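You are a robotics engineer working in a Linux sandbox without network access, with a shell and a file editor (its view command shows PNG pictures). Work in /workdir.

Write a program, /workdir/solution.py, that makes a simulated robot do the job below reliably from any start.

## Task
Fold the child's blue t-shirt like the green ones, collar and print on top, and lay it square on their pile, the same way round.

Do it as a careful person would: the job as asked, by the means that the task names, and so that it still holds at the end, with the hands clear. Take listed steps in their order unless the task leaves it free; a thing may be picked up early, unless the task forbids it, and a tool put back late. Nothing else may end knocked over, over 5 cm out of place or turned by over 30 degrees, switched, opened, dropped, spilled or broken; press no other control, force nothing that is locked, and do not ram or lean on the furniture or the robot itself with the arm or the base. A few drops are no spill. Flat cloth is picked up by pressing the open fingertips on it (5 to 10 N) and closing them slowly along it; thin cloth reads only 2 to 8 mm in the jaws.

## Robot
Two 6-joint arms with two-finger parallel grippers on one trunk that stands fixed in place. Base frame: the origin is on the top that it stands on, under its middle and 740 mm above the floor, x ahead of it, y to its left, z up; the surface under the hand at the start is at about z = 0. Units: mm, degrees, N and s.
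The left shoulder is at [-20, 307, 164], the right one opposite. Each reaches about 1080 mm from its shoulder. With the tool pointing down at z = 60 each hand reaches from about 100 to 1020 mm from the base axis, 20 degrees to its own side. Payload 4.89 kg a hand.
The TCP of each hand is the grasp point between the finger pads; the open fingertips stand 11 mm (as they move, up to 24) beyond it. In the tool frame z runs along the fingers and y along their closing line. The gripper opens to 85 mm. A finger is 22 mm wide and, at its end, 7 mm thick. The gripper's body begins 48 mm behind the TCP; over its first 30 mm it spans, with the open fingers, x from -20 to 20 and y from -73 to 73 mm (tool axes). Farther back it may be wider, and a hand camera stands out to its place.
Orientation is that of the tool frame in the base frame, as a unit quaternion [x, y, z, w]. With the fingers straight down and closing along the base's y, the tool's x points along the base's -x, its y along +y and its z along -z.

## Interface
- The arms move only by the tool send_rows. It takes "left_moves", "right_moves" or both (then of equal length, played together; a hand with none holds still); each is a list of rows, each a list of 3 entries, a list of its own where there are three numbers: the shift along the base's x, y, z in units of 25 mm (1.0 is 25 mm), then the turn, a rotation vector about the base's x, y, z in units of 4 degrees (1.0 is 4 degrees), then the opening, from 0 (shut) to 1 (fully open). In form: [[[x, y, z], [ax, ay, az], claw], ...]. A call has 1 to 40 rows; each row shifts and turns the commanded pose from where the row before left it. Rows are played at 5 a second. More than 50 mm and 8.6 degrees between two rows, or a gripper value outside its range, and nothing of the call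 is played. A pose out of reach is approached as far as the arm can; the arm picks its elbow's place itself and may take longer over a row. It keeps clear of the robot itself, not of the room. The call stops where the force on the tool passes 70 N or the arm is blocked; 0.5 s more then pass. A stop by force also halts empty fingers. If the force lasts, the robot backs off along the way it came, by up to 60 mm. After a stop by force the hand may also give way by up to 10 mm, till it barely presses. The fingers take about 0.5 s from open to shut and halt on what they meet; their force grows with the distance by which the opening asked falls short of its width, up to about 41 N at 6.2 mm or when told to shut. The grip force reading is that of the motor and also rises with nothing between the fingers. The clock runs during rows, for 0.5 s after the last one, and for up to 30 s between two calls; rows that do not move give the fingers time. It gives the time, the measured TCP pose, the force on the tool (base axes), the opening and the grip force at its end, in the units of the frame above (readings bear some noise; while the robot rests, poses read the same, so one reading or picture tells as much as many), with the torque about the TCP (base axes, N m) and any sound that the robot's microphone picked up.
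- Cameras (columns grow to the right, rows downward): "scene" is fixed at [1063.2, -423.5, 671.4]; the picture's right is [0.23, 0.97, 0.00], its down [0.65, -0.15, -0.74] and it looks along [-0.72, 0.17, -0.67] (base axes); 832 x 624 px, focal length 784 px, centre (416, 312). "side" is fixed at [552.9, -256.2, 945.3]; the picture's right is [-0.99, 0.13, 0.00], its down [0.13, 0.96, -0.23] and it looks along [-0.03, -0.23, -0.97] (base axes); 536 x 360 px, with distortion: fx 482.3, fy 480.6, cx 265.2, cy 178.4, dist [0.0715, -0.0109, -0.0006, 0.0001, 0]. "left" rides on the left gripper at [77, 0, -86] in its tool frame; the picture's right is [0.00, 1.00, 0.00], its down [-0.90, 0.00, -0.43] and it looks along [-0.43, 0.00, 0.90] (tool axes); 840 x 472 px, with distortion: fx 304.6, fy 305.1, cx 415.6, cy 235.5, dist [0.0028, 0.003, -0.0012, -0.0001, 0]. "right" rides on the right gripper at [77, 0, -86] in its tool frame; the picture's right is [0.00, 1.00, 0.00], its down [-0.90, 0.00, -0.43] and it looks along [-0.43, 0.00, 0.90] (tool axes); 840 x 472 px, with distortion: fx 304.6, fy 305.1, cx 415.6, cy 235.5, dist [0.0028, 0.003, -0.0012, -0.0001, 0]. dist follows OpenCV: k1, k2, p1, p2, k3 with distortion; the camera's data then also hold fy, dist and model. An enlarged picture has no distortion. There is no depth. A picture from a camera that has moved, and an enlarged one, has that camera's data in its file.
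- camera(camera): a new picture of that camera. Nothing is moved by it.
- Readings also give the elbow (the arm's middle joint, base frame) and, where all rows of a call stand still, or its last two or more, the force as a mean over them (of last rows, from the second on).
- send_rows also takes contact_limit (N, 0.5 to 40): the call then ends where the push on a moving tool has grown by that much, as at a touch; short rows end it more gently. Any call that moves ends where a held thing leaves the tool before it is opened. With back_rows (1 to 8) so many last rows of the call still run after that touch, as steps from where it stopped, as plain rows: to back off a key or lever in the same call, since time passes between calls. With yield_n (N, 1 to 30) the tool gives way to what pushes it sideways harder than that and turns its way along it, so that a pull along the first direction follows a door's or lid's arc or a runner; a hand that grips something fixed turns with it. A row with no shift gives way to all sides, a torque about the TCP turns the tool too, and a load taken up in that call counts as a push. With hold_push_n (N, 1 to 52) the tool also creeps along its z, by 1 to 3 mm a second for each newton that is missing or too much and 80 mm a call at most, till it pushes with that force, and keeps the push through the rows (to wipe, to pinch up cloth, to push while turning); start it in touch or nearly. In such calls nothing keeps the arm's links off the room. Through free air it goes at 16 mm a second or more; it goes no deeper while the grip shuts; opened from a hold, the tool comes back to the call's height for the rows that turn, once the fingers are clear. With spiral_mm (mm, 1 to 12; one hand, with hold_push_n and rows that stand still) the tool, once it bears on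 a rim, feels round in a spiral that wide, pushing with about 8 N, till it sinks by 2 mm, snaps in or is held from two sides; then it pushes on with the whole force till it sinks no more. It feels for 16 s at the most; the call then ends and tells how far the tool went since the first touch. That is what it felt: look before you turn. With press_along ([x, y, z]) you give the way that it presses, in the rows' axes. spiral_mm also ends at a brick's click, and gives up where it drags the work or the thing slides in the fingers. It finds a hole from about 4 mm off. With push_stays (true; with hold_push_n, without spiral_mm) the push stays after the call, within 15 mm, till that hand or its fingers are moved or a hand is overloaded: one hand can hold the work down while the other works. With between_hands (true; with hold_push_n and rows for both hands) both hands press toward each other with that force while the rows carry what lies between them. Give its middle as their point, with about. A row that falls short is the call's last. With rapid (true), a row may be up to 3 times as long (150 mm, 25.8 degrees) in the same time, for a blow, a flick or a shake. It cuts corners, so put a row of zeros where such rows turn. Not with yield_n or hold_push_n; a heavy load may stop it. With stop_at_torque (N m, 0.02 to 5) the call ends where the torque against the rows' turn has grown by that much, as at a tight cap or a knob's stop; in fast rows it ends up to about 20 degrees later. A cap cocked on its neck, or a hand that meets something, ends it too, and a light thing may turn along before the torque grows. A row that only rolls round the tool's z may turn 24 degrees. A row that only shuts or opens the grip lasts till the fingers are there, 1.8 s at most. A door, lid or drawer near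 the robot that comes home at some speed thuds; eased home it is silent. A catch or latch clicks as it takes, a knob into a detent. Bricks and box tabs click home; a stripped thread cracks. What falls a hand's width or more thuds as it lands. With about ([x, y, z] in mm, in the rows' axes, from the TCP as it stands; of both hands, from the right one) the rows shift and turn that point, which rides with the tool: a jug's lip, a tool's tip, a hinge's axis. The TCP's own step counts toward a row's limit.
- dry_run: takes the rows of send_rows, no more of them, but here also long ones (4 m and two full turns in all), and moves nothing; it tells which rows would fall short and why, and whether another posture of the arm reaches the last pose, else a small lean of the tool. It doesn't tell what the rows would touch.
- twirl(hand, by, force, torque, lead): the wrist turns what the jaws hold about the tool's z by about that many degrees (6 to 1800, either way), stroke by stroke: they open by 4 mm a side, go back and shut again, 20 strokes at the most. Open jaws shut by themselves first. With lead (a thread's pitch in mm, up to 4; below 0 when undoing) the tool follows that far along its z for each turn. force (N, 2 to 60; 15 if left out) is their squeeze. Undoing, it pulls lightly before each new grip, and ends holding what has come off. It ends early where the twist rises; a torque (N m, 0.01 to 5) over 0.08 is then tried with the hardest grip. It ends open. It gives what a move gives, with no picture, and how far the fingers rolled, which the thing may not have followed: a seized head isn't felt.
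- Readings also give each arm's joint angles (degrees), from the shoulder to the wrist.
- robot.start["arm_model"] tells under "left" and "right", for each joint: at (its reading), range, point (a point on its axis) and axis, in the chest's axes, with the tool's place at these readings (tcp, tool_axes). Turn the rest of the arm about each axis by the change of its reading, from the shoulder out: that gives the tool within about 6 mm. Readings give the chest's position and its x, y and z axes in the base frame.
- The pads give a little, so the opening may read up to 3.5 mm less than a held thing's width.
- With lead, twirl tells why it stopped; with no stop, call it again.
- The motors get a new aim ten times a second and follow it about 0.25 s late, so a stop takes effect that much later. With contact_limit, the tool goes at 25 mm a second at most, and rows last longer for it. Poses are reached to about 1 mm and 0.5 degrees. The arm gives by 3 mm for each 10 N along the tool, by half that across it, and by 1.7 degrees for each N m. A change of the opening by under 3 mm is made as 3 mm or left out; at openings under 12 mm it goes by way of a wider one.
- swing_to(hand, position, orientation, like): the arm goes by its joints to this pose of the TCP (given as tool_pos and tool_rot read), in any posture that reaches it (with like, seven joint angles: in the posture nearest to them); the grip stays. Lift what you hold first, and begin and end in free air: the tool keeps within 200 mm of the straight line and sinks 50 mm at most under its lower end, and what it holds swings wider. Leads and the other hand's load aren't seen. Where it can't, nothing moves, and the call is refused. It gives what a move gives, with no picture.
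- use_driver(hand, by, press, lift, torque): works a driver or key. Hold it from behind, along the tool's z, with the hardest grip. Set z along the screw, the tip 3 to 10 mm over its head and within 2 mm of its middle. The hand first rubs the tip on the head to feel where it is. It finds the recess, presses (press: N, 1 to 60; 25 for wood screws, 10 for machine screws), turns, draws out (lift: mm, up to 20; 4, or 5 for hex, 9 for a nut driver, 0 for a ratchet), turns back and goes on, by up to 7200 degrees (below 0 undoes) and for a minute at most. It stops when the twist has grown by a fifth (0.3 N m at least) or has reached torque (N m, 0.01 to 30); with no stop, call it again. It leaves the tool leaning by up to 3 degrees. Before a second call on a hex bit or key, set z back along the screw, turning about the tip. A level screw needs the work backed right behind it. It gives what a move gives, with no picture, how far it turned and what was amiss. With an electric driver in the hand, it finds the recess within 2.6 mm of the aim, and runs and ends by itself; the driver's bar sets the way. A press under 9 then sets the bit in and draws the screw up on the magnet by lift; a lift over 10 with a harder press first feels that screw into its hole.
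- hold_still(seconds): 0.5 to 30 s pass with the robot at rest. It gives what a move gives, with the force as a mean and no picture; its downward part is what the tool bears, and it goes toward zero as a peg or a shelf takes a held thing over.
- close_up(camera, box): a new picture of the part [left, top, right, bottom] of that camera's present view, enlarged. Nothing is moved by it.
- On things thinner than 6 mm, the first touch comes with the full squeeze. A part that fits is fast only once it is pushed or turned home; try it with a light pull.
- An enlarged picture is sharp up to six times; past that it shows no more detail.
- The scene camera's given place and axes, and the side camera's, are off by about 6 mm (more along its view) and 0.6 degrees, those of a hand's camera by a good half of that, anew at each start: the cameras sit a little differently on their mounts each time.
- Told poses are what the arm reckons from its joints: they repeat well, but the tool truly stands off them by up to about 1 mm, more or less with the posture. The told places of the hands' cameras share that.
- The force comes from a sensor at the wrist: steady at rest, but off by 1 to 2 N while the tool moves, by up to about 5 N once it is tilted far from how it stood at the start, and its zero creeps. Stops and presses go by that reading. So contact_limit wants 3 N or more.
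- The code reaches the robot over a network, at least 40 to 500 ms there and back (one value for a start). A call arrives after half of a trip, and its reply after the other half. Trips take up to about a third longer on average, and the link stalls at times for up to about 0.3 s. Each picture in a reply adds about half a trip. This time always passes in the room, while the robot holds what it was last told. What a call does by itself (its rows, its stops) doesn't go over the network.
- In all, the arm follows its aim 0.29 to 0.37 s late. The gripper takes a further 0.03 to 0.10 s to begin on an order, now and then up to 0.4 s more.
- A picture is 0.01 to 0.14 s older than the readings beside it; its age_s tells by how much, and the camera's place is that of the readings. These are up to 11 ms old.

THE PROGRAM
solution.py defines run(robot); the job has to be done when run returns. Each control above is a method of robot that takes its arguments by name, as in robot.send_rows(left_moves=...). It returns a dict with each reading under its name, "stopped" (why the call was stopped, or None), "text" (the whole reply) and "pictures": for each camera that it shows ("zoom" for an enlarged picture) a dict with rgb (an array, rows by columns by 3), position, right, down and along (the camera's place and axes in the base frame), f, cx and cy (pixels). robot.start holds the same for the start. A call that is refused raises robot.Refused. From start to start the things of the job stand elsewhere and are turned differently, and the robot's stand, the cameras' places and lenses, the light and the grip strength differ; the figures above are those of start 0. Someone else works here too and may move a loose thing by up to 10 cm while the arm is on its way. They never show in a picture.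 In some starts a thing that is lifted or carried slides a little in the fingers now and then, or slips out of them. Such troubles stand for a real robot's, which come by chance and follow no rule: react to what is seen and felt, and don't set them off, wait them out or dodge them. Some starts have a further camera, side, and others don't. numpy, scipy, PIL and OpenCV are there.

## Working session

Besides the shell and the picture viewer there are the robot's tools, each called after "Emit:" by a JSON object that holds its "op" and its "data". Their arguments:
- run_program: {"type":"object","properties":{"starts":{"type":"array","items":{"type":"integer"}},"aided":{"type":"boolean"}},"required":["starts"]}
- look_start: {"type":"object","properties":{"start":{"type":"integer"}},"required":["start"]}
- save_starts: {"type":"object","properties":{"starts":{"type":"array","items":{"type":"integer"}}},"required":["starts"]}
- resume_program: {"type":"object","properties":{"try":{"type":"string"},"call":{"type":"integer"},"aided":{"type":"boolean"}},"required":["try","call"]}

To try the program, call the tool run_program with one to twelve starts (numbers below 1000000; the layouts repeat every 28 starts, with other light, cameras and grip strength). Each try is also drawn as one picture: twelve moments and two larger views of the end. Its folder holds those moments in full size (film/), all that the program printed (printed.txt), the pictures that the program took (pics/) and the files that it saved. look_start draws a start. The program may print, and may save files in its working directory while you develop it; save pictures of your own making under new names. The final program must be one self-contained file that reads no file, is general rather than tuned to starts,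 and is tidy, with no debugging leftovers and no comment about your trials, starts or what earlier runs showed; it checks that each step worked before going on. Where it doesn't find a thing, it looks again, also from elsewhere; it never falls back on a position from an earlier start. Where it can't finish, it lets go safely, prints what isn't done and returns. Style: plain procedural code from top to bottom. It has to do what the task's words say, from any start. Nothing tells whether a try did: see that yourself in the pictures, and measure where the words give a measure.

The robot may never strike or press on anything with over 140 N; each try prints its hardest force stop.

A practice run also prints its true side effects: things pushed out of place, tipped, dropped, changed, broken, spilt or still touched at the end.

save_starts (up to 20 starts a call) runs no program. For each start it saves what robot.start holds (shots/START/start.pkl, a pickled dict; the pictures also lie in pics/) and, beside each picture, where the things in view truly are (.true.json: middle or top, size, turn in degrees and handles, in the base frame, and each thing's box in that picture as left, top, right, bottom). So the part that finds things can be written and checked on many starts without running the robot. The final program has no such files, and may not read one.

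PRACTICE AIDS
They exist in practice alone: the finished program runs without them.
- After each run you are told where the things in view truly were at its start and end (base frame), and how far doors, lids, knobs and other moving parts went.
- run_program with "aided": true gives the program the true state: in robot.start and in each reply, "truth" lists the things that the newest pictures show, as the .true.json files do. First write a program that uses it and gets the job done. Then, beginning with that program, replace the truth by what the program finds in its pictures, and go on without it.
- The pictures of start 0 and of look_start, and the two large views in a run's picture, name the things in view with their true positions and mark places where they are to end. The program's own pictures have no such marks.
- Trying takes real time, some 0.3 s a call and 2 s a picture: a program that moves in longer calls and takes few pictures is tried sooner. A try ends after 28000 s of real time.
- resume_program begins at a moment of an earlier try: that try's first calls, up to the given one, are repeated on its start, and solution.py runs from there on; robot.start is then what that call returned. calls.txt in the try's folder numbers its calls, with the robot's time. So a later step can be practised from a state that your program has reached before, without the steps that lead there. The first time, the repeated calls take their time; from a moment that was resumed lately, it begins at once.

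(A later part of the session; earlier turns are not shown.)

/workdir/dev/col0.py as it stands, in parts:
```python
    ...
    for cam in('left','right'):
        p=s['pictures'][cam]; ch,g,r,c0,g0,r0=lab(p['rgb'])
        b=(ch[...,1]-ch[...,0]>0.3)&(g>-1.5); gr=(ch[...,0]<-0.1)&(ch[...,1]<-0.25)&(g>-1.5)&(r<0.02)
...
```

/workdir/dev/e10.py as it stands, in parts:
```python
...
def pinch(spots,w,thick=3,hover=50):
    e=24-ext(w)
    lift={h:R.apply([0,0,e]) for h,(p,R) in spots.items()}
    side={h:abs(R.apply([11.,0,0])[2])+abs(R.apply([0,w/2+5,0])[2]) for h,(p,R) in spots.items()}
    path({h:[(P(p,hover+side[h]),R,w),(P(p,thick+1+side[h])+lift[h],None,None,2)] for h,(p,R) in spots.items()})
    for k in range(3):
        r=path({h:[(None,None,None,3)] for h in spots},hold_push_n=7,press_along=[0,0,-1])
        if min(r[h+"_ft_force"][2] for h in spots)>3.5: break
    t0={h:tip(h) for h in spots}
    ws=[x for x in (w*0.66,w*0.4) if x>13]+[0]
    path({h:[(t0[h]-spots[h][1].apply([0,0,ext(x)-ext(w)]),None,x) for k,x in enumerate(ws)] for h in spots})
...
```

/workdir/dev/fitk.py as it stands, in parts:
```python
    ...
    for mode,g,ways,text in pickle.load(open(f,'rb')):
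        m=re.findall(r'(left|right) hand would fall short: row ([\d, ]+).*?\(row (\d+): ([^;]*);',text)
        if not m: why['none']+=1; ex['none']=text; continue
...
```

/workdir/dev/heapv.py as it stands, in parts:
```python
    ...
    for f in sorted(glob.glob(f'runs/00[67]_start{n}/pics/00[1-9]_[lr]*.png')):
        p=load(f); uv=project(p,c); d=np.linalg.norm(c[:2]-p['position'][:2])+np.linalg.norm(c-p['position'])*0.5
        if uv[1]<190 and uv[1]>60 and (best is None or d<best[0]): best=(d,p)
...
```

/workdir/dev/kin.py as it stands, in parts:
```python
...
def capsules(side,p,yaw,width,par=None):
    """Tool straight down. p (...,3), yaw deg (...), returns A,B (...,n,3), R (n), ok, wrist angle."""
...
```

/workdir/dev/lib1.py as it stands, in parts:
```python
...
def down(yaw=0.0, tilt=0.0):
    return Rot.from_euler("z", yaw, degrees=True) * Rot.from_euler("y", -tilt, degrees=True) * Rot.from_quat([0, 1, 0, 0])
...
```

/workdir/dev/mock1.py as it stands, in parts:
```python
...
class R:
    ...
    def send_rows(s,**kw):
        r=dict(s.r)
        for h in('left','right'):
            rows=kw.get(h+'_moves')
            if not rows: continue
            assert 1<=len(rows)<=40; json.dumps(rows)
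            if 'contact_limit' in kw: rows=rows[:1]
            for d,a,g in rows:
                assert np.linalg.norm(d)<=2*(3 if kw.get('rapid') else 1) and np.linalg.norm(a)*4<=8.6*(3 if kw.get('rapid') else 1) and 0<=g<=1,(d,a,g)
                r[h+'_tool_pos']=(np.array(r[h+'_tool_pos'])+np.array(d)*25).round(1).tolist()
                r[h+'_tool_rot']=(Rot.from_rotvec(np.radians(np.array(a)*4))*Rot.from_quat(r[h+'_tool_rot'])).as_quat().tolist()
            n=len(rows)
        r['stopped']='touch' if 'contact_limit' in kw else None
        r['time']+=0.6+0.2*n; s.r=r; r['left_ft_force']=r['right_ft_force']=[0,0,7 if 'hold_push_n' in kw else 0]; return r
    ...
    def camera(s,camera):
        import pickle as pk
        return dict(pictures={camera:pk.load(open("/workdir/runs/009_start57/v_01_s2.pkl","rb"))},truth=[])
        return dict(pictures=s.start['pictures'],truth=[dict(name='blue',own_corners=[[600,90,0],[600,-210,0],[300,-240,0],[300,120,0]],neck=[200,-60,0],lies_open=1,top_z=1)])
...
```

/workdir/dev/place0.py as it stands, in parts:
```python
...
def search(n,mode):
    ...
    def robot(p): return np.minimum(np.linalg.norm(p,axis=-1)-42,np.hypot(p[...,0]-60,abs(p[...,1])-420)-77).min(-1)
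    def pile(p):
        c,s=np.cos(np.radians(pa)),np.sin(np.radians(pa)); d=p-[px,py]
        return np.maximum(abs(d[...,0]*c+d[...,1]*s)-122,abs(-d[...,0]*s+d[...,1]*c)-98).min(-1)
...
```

```bash
mkdir -p /workdir/src; cd /workdir; cat > src/a_arm.py <<'E'
"""Fold the blue t-shirt and lay it square on the pile of green ones.

The shirt is opened out by its sleeves and laid face down by its hem. Its sides
are folded in, the collar is folded over the hem, and the folded shirt is drawn
onto the pile by its fold. Every step is followed by a look at the result.

Lengths are in mm and angles in degrees. A pose of a hand is the array
[x, y, z, yaw, lean x, lean y, opening]: x, y, z is where its shut fingertips are,
and the lean is how far the fingers point away from straight down, and whither.
"""
import itertools
import re
from types import SimpleNamespace

import cv2
import numpy as np
from scipy import ndimage
from scipy.spatial.transform import Rotation

HANDS = ("left", "right")
SIDE = {"left": 1, "right": -1}
SHOULDER = np.array([60.0, 420.0, 164.0])
MAST = (np.array([[0, 0, 0], [-10, 0, 60.0]]), np.array([[0, 0, 60], [-120, 0, 1000.0]]),
        np.array([45.0, 20.0]))
FEET = (((0, 0), 45), ((60, 420), 78), ((60, -420), 78))
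FINGERTIP = 24.0
OPEN = 85.0
TRAVEL_HEIGHT = 140.0
PARK = {hand: np.array([400, 470 * SIDE[hand], 300, 0, 0, 0, OPEN]) for hand in HANDS}

now = SimpleNamespace(robot=None, reply=None, pose={}, table=None, pile=None, draped=False)


class Unfinished(Exception):
    """The job cannot be carried further; the text says what is not done."""


# ---------------------------------------------------------------- plane geometry

def unit(vector):
    return vector / (np.linalg.norm(vector, axis=-1, keepdims=True) + 1e-9)


def toward(angle):
    return np.stack([np.cos(np.radians(angle)), np.sin(np.radians(angle))], -1)


def angle_of(vector):
    return np.degrees(np.arctan2(vector[..., 1], vector[..., 0]))


def wrap(angle):
    return (angle + 180) % 360 - 180


def frame(origin, angle):
    """Flat axes: 'along' points at the angle and 'across' to the right of it."""
    return SimpleNamespace(origin=np.array(origin, float), angle=float(angle),
                           along=toward(angle), across=toward(angle - 90))


def place(axes, across, along):
    return axes.origin + np.multiply.outer(across, axes.across) + np.multiply.outer(along, axes.along)


def measure(axes, points):
    return (points - axes.origin) @ axes.across, (points - axes.origin) @ axes.along


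def outside(box, points):
    """How far the points lie outside a rectangle (below zero inside it)."""
    across, along = measure(box, points)
    return np.maximum(np.abs(across) - box.width / 2, np.abs(along) - box.length / 2)


def from_feet(points):
    """How far the points lie from the nearest foot of the robot."""
    return np.min([np.linalg.norm(points - foot, axis=-1) - radius for foot, radius in FEET], 0)


# ---------------------------------------------------------------- model of the arms

def rotation(poses):
    lean = np.stack([poses[:, 5], -poses[:, 4], np.zeros(len(poses))], -1)
    return (Rotation.from_rotvec(lean, degrees=True)
            * Rotation.from_euler("z", poses[:, 3:4], degrees=True) * Rotation.from_quat([0, 1, 0, 0]))


def arm_shape(hand, poses):
    """The links as capsules (starts, ends, radii), the slack to the joints' ends, and the wrist's roll."""
    mirror = np.array([1, SIDE[hand], 1])
    up = np.array([0, 0, 1.0])
    x, y, z = np.moveaxis(rotation(poses).as_matrix(), 2, 0) * mirror
    tip = poses[:, :3] * mirror
    wrist = tip - 266 * z
    radius = np.linalg.norm((wrist - SHOULDER)[:, :2], axis=1)
    heading = angle_of(wrist - SHOULDER) + np.degrees(np.arcsin(134 / np.maximum(radius, 134)))
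    ahead = np.pad(toward(heading), ((0, 0), (0, 1)))
    inward = np.cross(ahead, up)
    link = unit(np.cross(inward, z))
    forearm = wrist - 100 * link - 134 * inward
    out, rise = ((forearm - SHOULDER) * ahead).sum(1), forearm[:, 2] - SHOULDER[2]
    span = np.hypot(out, rise)
    slope = np.arctan2(rise, out) + np.arccos(np.clip((425 ** 2 + span ** 2 - 392 ** 2) / (850 * span), -1, 1))
    root = np.broadcast_to(SHOULDER, tip.shape)
    elbow = root + 425 * (ahead * np.cos(slope)[:, None] + up * np.sin(slope)[:, None])
    nominal = SIDE[hand] * poses[:, 3] - heading
    roll = np.degrees(np.arctan2((np.cross(link, x) * z).sum(1), -(link * x).sum(1)))
    roll = nominal + wrap(roll - nominal)
    slack = np.min([803 - span, span - 130, radius - 160, 2 * (171 - np.abs(roll))], 0)
    jaws = poses[:, 6:7] / 2
    links = [(root - 164 * up, root + 20 * up, 65),
             (root + 38 * inward, root + 158 * inward, 60),
             (root + 138 * inward, elbow + 138 * inward, 50),
             (elbow + 27 * inward, elbow + 147 * inward, 55),
             (elbow + 7 * inward, forearm + 7 * inward, 38),
             (forearm - 13 * inward, forearm + 127 * inward, 40),
             (wrist - 120 * link, wrist, 40),
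             (wrist - 20 * z, tip - 124 * z, 42),
             (tip - 89 * z - (jaws + 18) * y, tip - 89 * z + (jaws + 18) * y, 20),
             (tip - 19 * z - jaws * y, tip - 19 * z + jaws * y, 13),
             (tip - 116 * z + 80 * x, tip - 134 * z + 60 * x, 22)]
    starts, ends, radii = zip(*links)
    return (np.stack(starts, 1) * mirror, np.stack(ends, 1) * mirror, np.array(radii, float)), slack, roll


def part(capsules, which):
    return capsules[0][..., which, :], capsules[1][..., which, :], capsules[2][which]


def gap(one, other):
    """The least distance between two sets of capsules, pose by pose."""
    u = (one[1] - one[0])[..., :, None, :]
    v = (other[1] - other[0])[..., None, :, :]
    w = one[0][..., :, None, :] - other[0][..., None, :, :]
    uu, uv, vv, uw, vw = [(a * b).sum(-1) + 1e-6 for a, b in ((u, u), (u, v), (v, v), (u, w), (v, w))]
    s = np.clip((uv * vw - vv * uw) / (uu * vv - uv * uv + 1e-6), 0, 1)
    t = np.clip((uv * s + vw) / vv, 0, 1)
    s = np.clip((uv * t - uw) / uu, 0, 1)
    apart = np.linalg.norm(w + u * s[..., None] - v * t[..., None], axis=-1)
    return (apart - one[2][:, None] - other[2]).min((-1, -2))


def arm_room(hand, poses):
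    """How much room an arm has at each pose, to its joints' ends, to itself and to the mast."""
    links, slack, _ = arm_shape(hand, poses)
    return np.min([slack, gap(part(links, slice(5, None)), part(links, slice(3))) - 34,
                   gap(part(links, slice(2, None)), MAST) - 15], 0)


def room(samples):
    """The least room of both arms along their sampled ways."""
    both = gap(*[arm_shape(hand, samples[hand])[0] for hand in HANDS]) - 10
    return min(both.min(), *[arm_room(hand, samples[hand]).min() for hand in HANDS])


def eased(hand, pose, only_toward=None):
    """The pose with the least added lean that gives the arm room, and that lean."""
    angles = np.arange(0, 360, 30) if only_toward is None else only_toward + np.array([0, 180])
    leans = np.vstack([[0, 0]] + [amount * toward(angles) for amount in range(4, 45, 4)])
    tries = np.tile(pose, (len(leans), 1))
    tries[:, 4:6] += leans
    added = np.linalg.norm(leans, axis=1)
    best = np.argmax(np.minimum(arm_room(hand, tries), 14) - 0.3 * added)
    return tries[best], added[best]


# ---------------------------------------------------------------- moving

def finger_reach(opening):
    """How far the fingertips stand beyond the TCP at this opening."""
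    return FINGERTIP - 57 + np.sqrt(57 ** 2 - max(opening / 2 - 6, 0) ** 2)


def read_pose(hand, opening):
    """The commanded pose, from the reading and from what the arm has given to the force."""
    turn = Rotation.from_quat(now.reply[hand + "_tool_rot"])
    force = np.array(now.reply[hand + "_ft_force"])
    give = force * [0.2, 0.2, 0.3] if np.linalg.norm(force) > 3 else 0
    fingers = turn.apply([0, 0, 1.0])
    lean = unit(fingers[:2]) * np.degrees(np.arccos(np.clip(-fingers[2], -1, 1)))
    upright = Rotation.from_rotvec([-lean[1], lean[0], 0], degrees=True) * turn
    pose = np.r_[now.reply[hand + "_tool_pos"] - np.asarray(give) + FINGERTIP * fingers,
                 angle_of(upright.apply([-1.0, 0, 0])), lean, opening]
    pose[3] -= 360 * SIDE[hand] * np.round(arm_shape(hand, pose[None])[2][0] / 360)
    return pose


def sample(ways, pace=45.0):
    """Rows' poses along ways of equally many waypoints, both hands keeping step."""
    rows = {hand: [way[0]] for hand, way in ways.items()}
    for leg in range(1, len(next(iter(ways.values())))):
        steps = np.array([way[leg] - way[leg - 1] for way in ways.values()])
        count = int(np.ceil(max(np.linalg.norm(steps[:, :3], axis=1).max() / pace,
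                                np.linalg.norm(steps[:, 3:6], axis=1).max() / 7.8, 1)))
        for hand, way in ways.items():
            rows[hand].extend(np.linspace(way[leg - 1], way[leg], count + 1)[1:])
    return {hand: np.array(poses) for hand, poses in rows.items()}


def holds(hand):
    return now.pose[hand][6] == 0 and now.reply[hand + "_width"] > 0.8


def move(ways, pace=45.0, **options):
    """Move the hands through these waypoints. Tells whether they got there with what they held."""
    held = [hand for hand in ways if holds(hand) and ways[hand][-1][6] == 0]
    ahead = sample({hand: [now.pose[hand], *way] for hand, way in ways.items()}, pace)
    ahead = {hand: poses[1:] for hand, poses in ahead.items()}
    for _ in range(12):
        rows = {}
        for hand, poses in ahead.items():
            poses = np.vstack([now.pose[hand], poses[:40]])
            turns = rotation(poses)
            shifts = np.diff(poses[:, :3] - turns.apply([0, 0, FINGERTIP]), axis=0) / 25
            twists = (turns[1:] * turns[:-1].inv()).as_rotvec(degrees=True) / 4
            rows[hand + "_moves"] = [[shift.tolist(), twist.tolist(), float(np.clip(opening / OPEN, 0, 1))]
                                     for shift, twist, opening in zip(shifts, twists, poses[1:, 6])]
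            now.pose[hand] = poses[-1]
        now.reply = now.robot.send_rows(**rows, **options)
        stopped, arrived = now.reply["stopped"], True
        for hand in ways:
            reached = read_pose(hand, now.pose[hand][6])
            short = np.linalg.norm(reached[:3] - now.pose[hand][:3]) > 12
            if stopped or short or "hold_push_n" in options:
                now.pose[hand] = reached
            arrived &= not short or "hold_push_n" in options
        if not all(holds(hand) for hand in held):
            return False
        if stopped and "left the tool" in stopped:
            row = re.search(r"row (\d+)", stopped)
            done = int(row.group(1)) if row else 1
            ahead = {hand: [now.pose[hand], *poses[min(done, len(poses) - 1):]] for hand, poses in ahead.items()}
            ahead = {hand: poses[1:] for hand, poses in sample(ahead, pace + 1).items()}
        elif stopped or not arrived:
            return False
        else:
            ahead = {hand: poses[40:] for hand, poses in ahead.items()}
            if not len(next(iter(ahead.values()))):
                return True
    return False


def changed(pose, shift=(0, 0, 0), opening=None):
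    return np.r_[pose[:3] + shift, pose[3:6], pose[6] if opening is None else opening]


def swing(hand, start, goal, count):
    """Waypoints from pose to pose that go round the arm's own base, above the things on the table."""
    base = SHOULDER[:2] * [1, SIDE[hand]]
    ends = np.array([start, goal])
    ends[:, 2] = np.maximum(ends[:, 2], TRAVEL_HEIGHT)
    ends[:, :2] = [[np.linalg.norm(end - base), angle_of(end - base)] for end in ends[:, :2]]
    way = np.linspace(ends[0], ends[1], count)
    way[:, :2] = base + way[:, :1] * toward(way[:, 1])
    return [start, *way, goal]


def travel(goals):
    """Bring the empty hands to these poses by a way that has room; a hand with no goal is parked."""
    goals = {hand: goals.get(hand, PARK[hand]) for hand in HANDS}
    left, right = [{hand: goals[hand]} for hand in HANDS]
    park_left, park_right = [{hand: PARK[hand]} for hand in HANDS]
    routes = ([goals], [left, right], [right, left], [park_left, right, left], [park_right, left, right],
              [PARK, goals], [park_left, park_right, goals], [park_right, park_left, goals])
    for _ in range(3):
        best = None
        for number, route in enumerate(routes):
            ways = {hand: [now.pose[hand]] for hand in HANDS}
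            for leg in route:
                count = 2 + int(max(np.linalg.norm(leg[hand][:3] - ways[hand][-1][:3]) for hand in leg) / 130)
                for hand, way in ways.items():
                    way += swing(hand, way[-1], leg[hand], count)[1:] if hand in leg else [way[-1]] * (count + 1)
            score = min(room(sample(ways)), 20) - 0.5 * number
            if best is None or score > best[0]:
                best = score, ways
        moving = [i for i in range(1, len(best[1]["left"]))
                  if any(np.abs(way[i] - way[i - 1]).max() > 0.5 for way in best[1].values())]
        if not moving or move({hand: [way[i] for i in moving] for hand, way in best[1].items()}):
            return True
        move({hand: [changed(now.pose[hand], (0, 25 * SIDE[hand], 25))] for hand in HANDS})
    return False


E
cat > src/b_see.py <<'E'
# ---------------------------------------------------------------- seeing

CELL = 2.0
GRID = np.stack(np.meshgrid(np.arange(-150, 1000, CELL), np.arange(-900, 800, CELL), indexing="ij"), -1)
UNSEEN, OTHER, TABLE, BLUE, GREEN, PRINT = range(6)
PILE_HEIGHT = 42.0


def project(picture, points):
    """Pixels of points in the base frame (not a number where out of sight), and their depth."""
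    ray = points - picture["position"]
    depth = ray @ picture["along"]
    x, y = [ray @ picture[axis] / np.where(depth > 20, depth, np.nan) for axis in ("right", "down")]
    k1, k2, p1, p2, k3 = picture.get("dist", np.zeros(5))
    r2 = x * x + y * y
    stretch = np.where(r2 < 4, 1 + k1 * r2 + k2 * r2 ** 2 + k3 * r2 ** 3, np.nan)
    x, y = (x * stretch + 2 * p1 * x * y + p2 * (r2 + 2 * x * x),
            y * stretch + 2 * p2 * x * y + p1 * (r2 + 2 * y * y))
    return np.stack([picture["cx"] + picture["f"] * x, picture["cy"] + picture.get("fy", picture["f"]) * y], -1), depth


def disc(radius):
    return cv2.getStructuringElement(cv2.MORPH_ELLIPSE, (2 * int(radius) + 1,) * 2)


def grown(mask, radius):
    return cv2.dilate(mask.astype(np.uint8), disc(radius)) > 0


def shrunk(mask, radius):
    return ~grown(~mask, radius)


def classify(picture):
    """A label for each pixel, by its colour next to that of the smooth, bright table."""
    log = np.log(cv2.GaussianBlur(picture["rgb"].astype(np.float32), (0, 0), 0.9) + 4)
    light = log.mean(2)
    rough = cv2.blur(np.hypot(cv2.Sobel(light, -1, 1, 0), cv2.Sobel(light, -1, 0, 1)) / 8, (7, 7))
    tint = log[..., [0, 2]] - log[..., 1:2]
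    plain = (rough < np.percentile(rough, 45)) & (np.abs(tint).max(2) < 0.22)
    plain &= light >= np.percentile(light[plain], 60)
    light = light - np.median(light[plain])
    red, blue = np.moveaxis(tint - np.median(tint[plain], 0), 2, 0)
    labels = np.full(light.shape, OTHER, np.uint8)
    labels[(np.maximum(np.abs(red), np.abs(blue)) < 0.06) & (light > -0.7) & (rough < 0.03)] = TABLE
    labels[(red - blue > 0.13) & (red > -0.03) & (light > -0.45) | (red > 0.4) & (light > -0.9)] = PRINT
    labels[(red < -0.08) & (blue < -0.2) & (light > -1.7)] = GREEN
    labels[(blue - red > 0.28) & (blue > 0.05) & (light > -1.7)] = BLUE
    fingers = light < -1.35
    fingers[:int(picture["cy"]) + 40] = False
    labels[grown(grown(shrunk(fingers, 3), 3), 14) & (labels != BLUE) & (labels != GREEN)] = UNSEEN
    return labels


def hide_robot(labels, picture, hand):
    """Mark as unseen what the arms and the mast cover in the picture of this hand."""
    shapes = [part(arm_shape(arm, now.pose[arm][None])[0], slice(5 if arm == hand else None)) for arm in HANDS]
    for starts, ends, radii in [(s[0], e[0], r) for s, e, r in shapes] + [MAST]:
        for start, end, radius in zip(starts, ends, radii):
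            points = np.linspace(start, end, 2 + int(np.linalg.norm(end - start) / 20))
            points = points[points[:, 2] > 0.7 * radius]
            for point, pixel, depth in zip(points, *project(picture, points)):
                if depth > radius and np.isfinite(pixel).all():
                    size = picture["f"] * (radius + 6) * np.linalg.norm(point - picture["position"]) / depth ** 2
                    cv2.circle(labels, tuple(int(v) for v in pixel), int(size), UNSEEN, -1)


def ground(points, margin=0.0):
    """The height of what lies under the points: the table or, within the margin of it, the pile."""
    return PILE_HEIGHT * (outside(now.pile, points) < margin)


def under_cloth(points):
    """The height at which spread cloth lies; draped over the pile it slopes down from the pile's edges."""
    return now.draped * PILE_HEIGHT * np.clip(1 - outside(now.pile, points) / 60, 0, 1)


def top_view(hand, height):
    """A new picture of this hand's camera as a map of labels, for things at this height."""
    picture = now.robot.camera(camera=hand)["pictures"][hand]
    labels = classify(picture)
    hide_robot(labels, picture, hand)
    pixels = project(picture, np.dstack([GRID, np.broadcast_to(height, GRID.shape[:2])]))[0]
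    pixels = np.nan_to_num(pixels, nan=-9).astype(np.float32)
    view = cv2.remap(labels, pixels[..., 0], pixels[..., 1], cv2.INTER_NEAREST)
    keep(picture, hand, height, view)  #D
    return view


def merged(first, second):
    return np.where(first == UNSEEN, second, first)


def largest(mask):
    parts, count = ndimage.label(mask)
    return parts == 1 + np.argmax(np.bincount(parts.ravel())[1:]) if count else mask


def garment(view, colour):
    """The cells of the largest thing of this colour on the table, with its print."""
    cloth = (view == colour) & (outside(now.table, GRID) < 90)
    cloth = largest(grown(shrunk(cloth, 1), 1))
    prints, _ = ndimage.label(grown(view == PRINT, 2) & (outside(now.table, GRID) < -5))
    touching = np.isin(prints, np.unique(prints[cloth & (prints > 0)])) & (view == PRINT)
    return largest(ndimage.binary_fill_holes(shrunk(grown(cloth | touching & grown(cloth, 25), 3), 3)))


def area(mask):
    return mask.sum() * CELL ** 2


def rectangle(points, near_angle):
    """The least rectangle round the points, its length lying nearest to this angle."""
    middle, size, angle = cv2.minAreaRect(points.astype(np.float32))
    quarters = int(np.round(wrap(near_angle - angle) / 90))
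    box = frame(middle, wrap(angle + 90 * quarters))
    box.length, box.width = size[::-1] if quarters % 2 else size
    return box


def fit_table(view):
    """The rectangle that takes in the most table and the least floor."""
    view, points = view[::3, ::3], GRID[::3, ::3]
    votes = np.where(view == TABLE, 1.0, np.where(view == OTHER, -1.0, 0.0))
    votes[(view == GREEN) | (view == PRINT)] = -0.2
    votes[np.linalg.norm(points - [200, 0], axis=-1) < 150] = 1
    points, votes = points[votes != 0], votes[votes != 0]
    step, half, best = 6.0, 220, None
    for angle in np.arange(0, 90, 0.75):
        axes = frame((200, 0), angle)
        across, along = [np.round(v / step).astype(int) + half for v in measure(axes, points)]
        sums = np.bincount(across * 2 * half + along, votes, 4 * half ** 2).reshape(2 * half, -1)
        low, high = [half - 20, half - 20], [half + 20, half + 20]
        for k in (0, 1) * 3:
            strip = 0.01 + (sums[low[0]:high[0]].sum(0) if k else sums[:, low[1]:high[1]].sum(1))
            high[k] = half + 1 + np.argmax(np.cumsum(strip[half:]))
            low[k] = half - 1 - np.argmax(np.cumsum(strip[half - 1::-1]))
        score = sums[low[0]:high[0], low[1]:high[1]].sum()
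        if best is None or score > best[0]:
            table = frame(place(axes, *((np.add(low, high) - 1) / 2 - half) * step), angle)
            table.width, table.length = np.subtract(high, low) * step
            best = score, table
    return best[1]


def camera_pose(spot, height, yaw=0.0, tilt=25.0):
    """The pose at which a hand's camera stands over the spot; at a tilt of 25 it looks straight down."""
    return np.r_[spot + 23 * toward(yaw), height, yaw, -tilt * toward(yaw), OPEN]


def survey(height):
    """A map of all that lies before the robot, seen by both hands."""
    view = np.zeros(GRID.shape[:2], np.uint8)
    for x, tilt in ((480, 25), (560, 0)):
        travel({hand: eased(hand, camera_pose(np.array([x, y]), 430, tilt=tilt))[0]
                for hand, y in zip(HANDS, (230, -330))})
        for hand in HANDS:
            view = merged(view, top_view(hand, height))
    return view


def view_from(spot, height, yaw=0.0):
    """The map that the better placed hand sees from over the spot."""
    choices = []
    for hand in HANDS:
        pose, lean = eased(hand, camera_pose(spot, 380, yaw))
        score = min(arm_room(hand, pose[None])[0], 14) - lean + 0.02 * SIDE[hand] * spot[1]
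        choices.append((score, hand, pose))
    _, hand, pose = max(choices, key=lambda choice: choice[0])
    travel({hand: pose})
    return top_view(hand, height)


def look(colour, near, height):
    """Look at a garment from above, and from further places till its whole outline is seen."""
    for _ in range(4):
        view = np.zeros(GRID.shape[:2], np.uint8)
        for offset in ((40, 0), (200, 0), (-90, 0)):
            view = merged(view, view_from(near + offset, height))
            mask = garment(view, colour)
            if area(mask) < 8000 or np.linalg.norm(GRID[mask].mean(0) - near) > 130:
                break
            if area(grown(mask, 3) & (view == UNSEEN) & (from_feet(GRID) > 25)) < 150 or offset[0] < 0:
                return SimpleNamespace(view=view, mask=mask, points=GRID[mask],
                                       print=GRID[mask & (view == PRINT)])
        if area(mask) < 8000:
            mask = garment(survey(height), colour)
        if area(mask) >= 4000:
            near = GRID[mask].mean(0)
    raise Unfinished("the %s is not to be seen" % ("blue shirt" if colour == BLUE else "pile of green shirts"))


def look_at_shirt(near, thickness):
    return look(BLUE, near, thickness + under_cloth(GRID))


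def look_at_pile(near):
    """The pile's rectangle, with 'along' pointing to its collar, away from its print."""
    seen = look(GREEN, near, PILE_HEIGHT - 8)
    if len(seen.print) < 100:
        raise Unfinished("the print on the pile is not to be seen")
    return rectangle(seen.points, angle_of(seen.points.mean(0) - seen.print.mean(0)))


E
```

```text
(no output)
```

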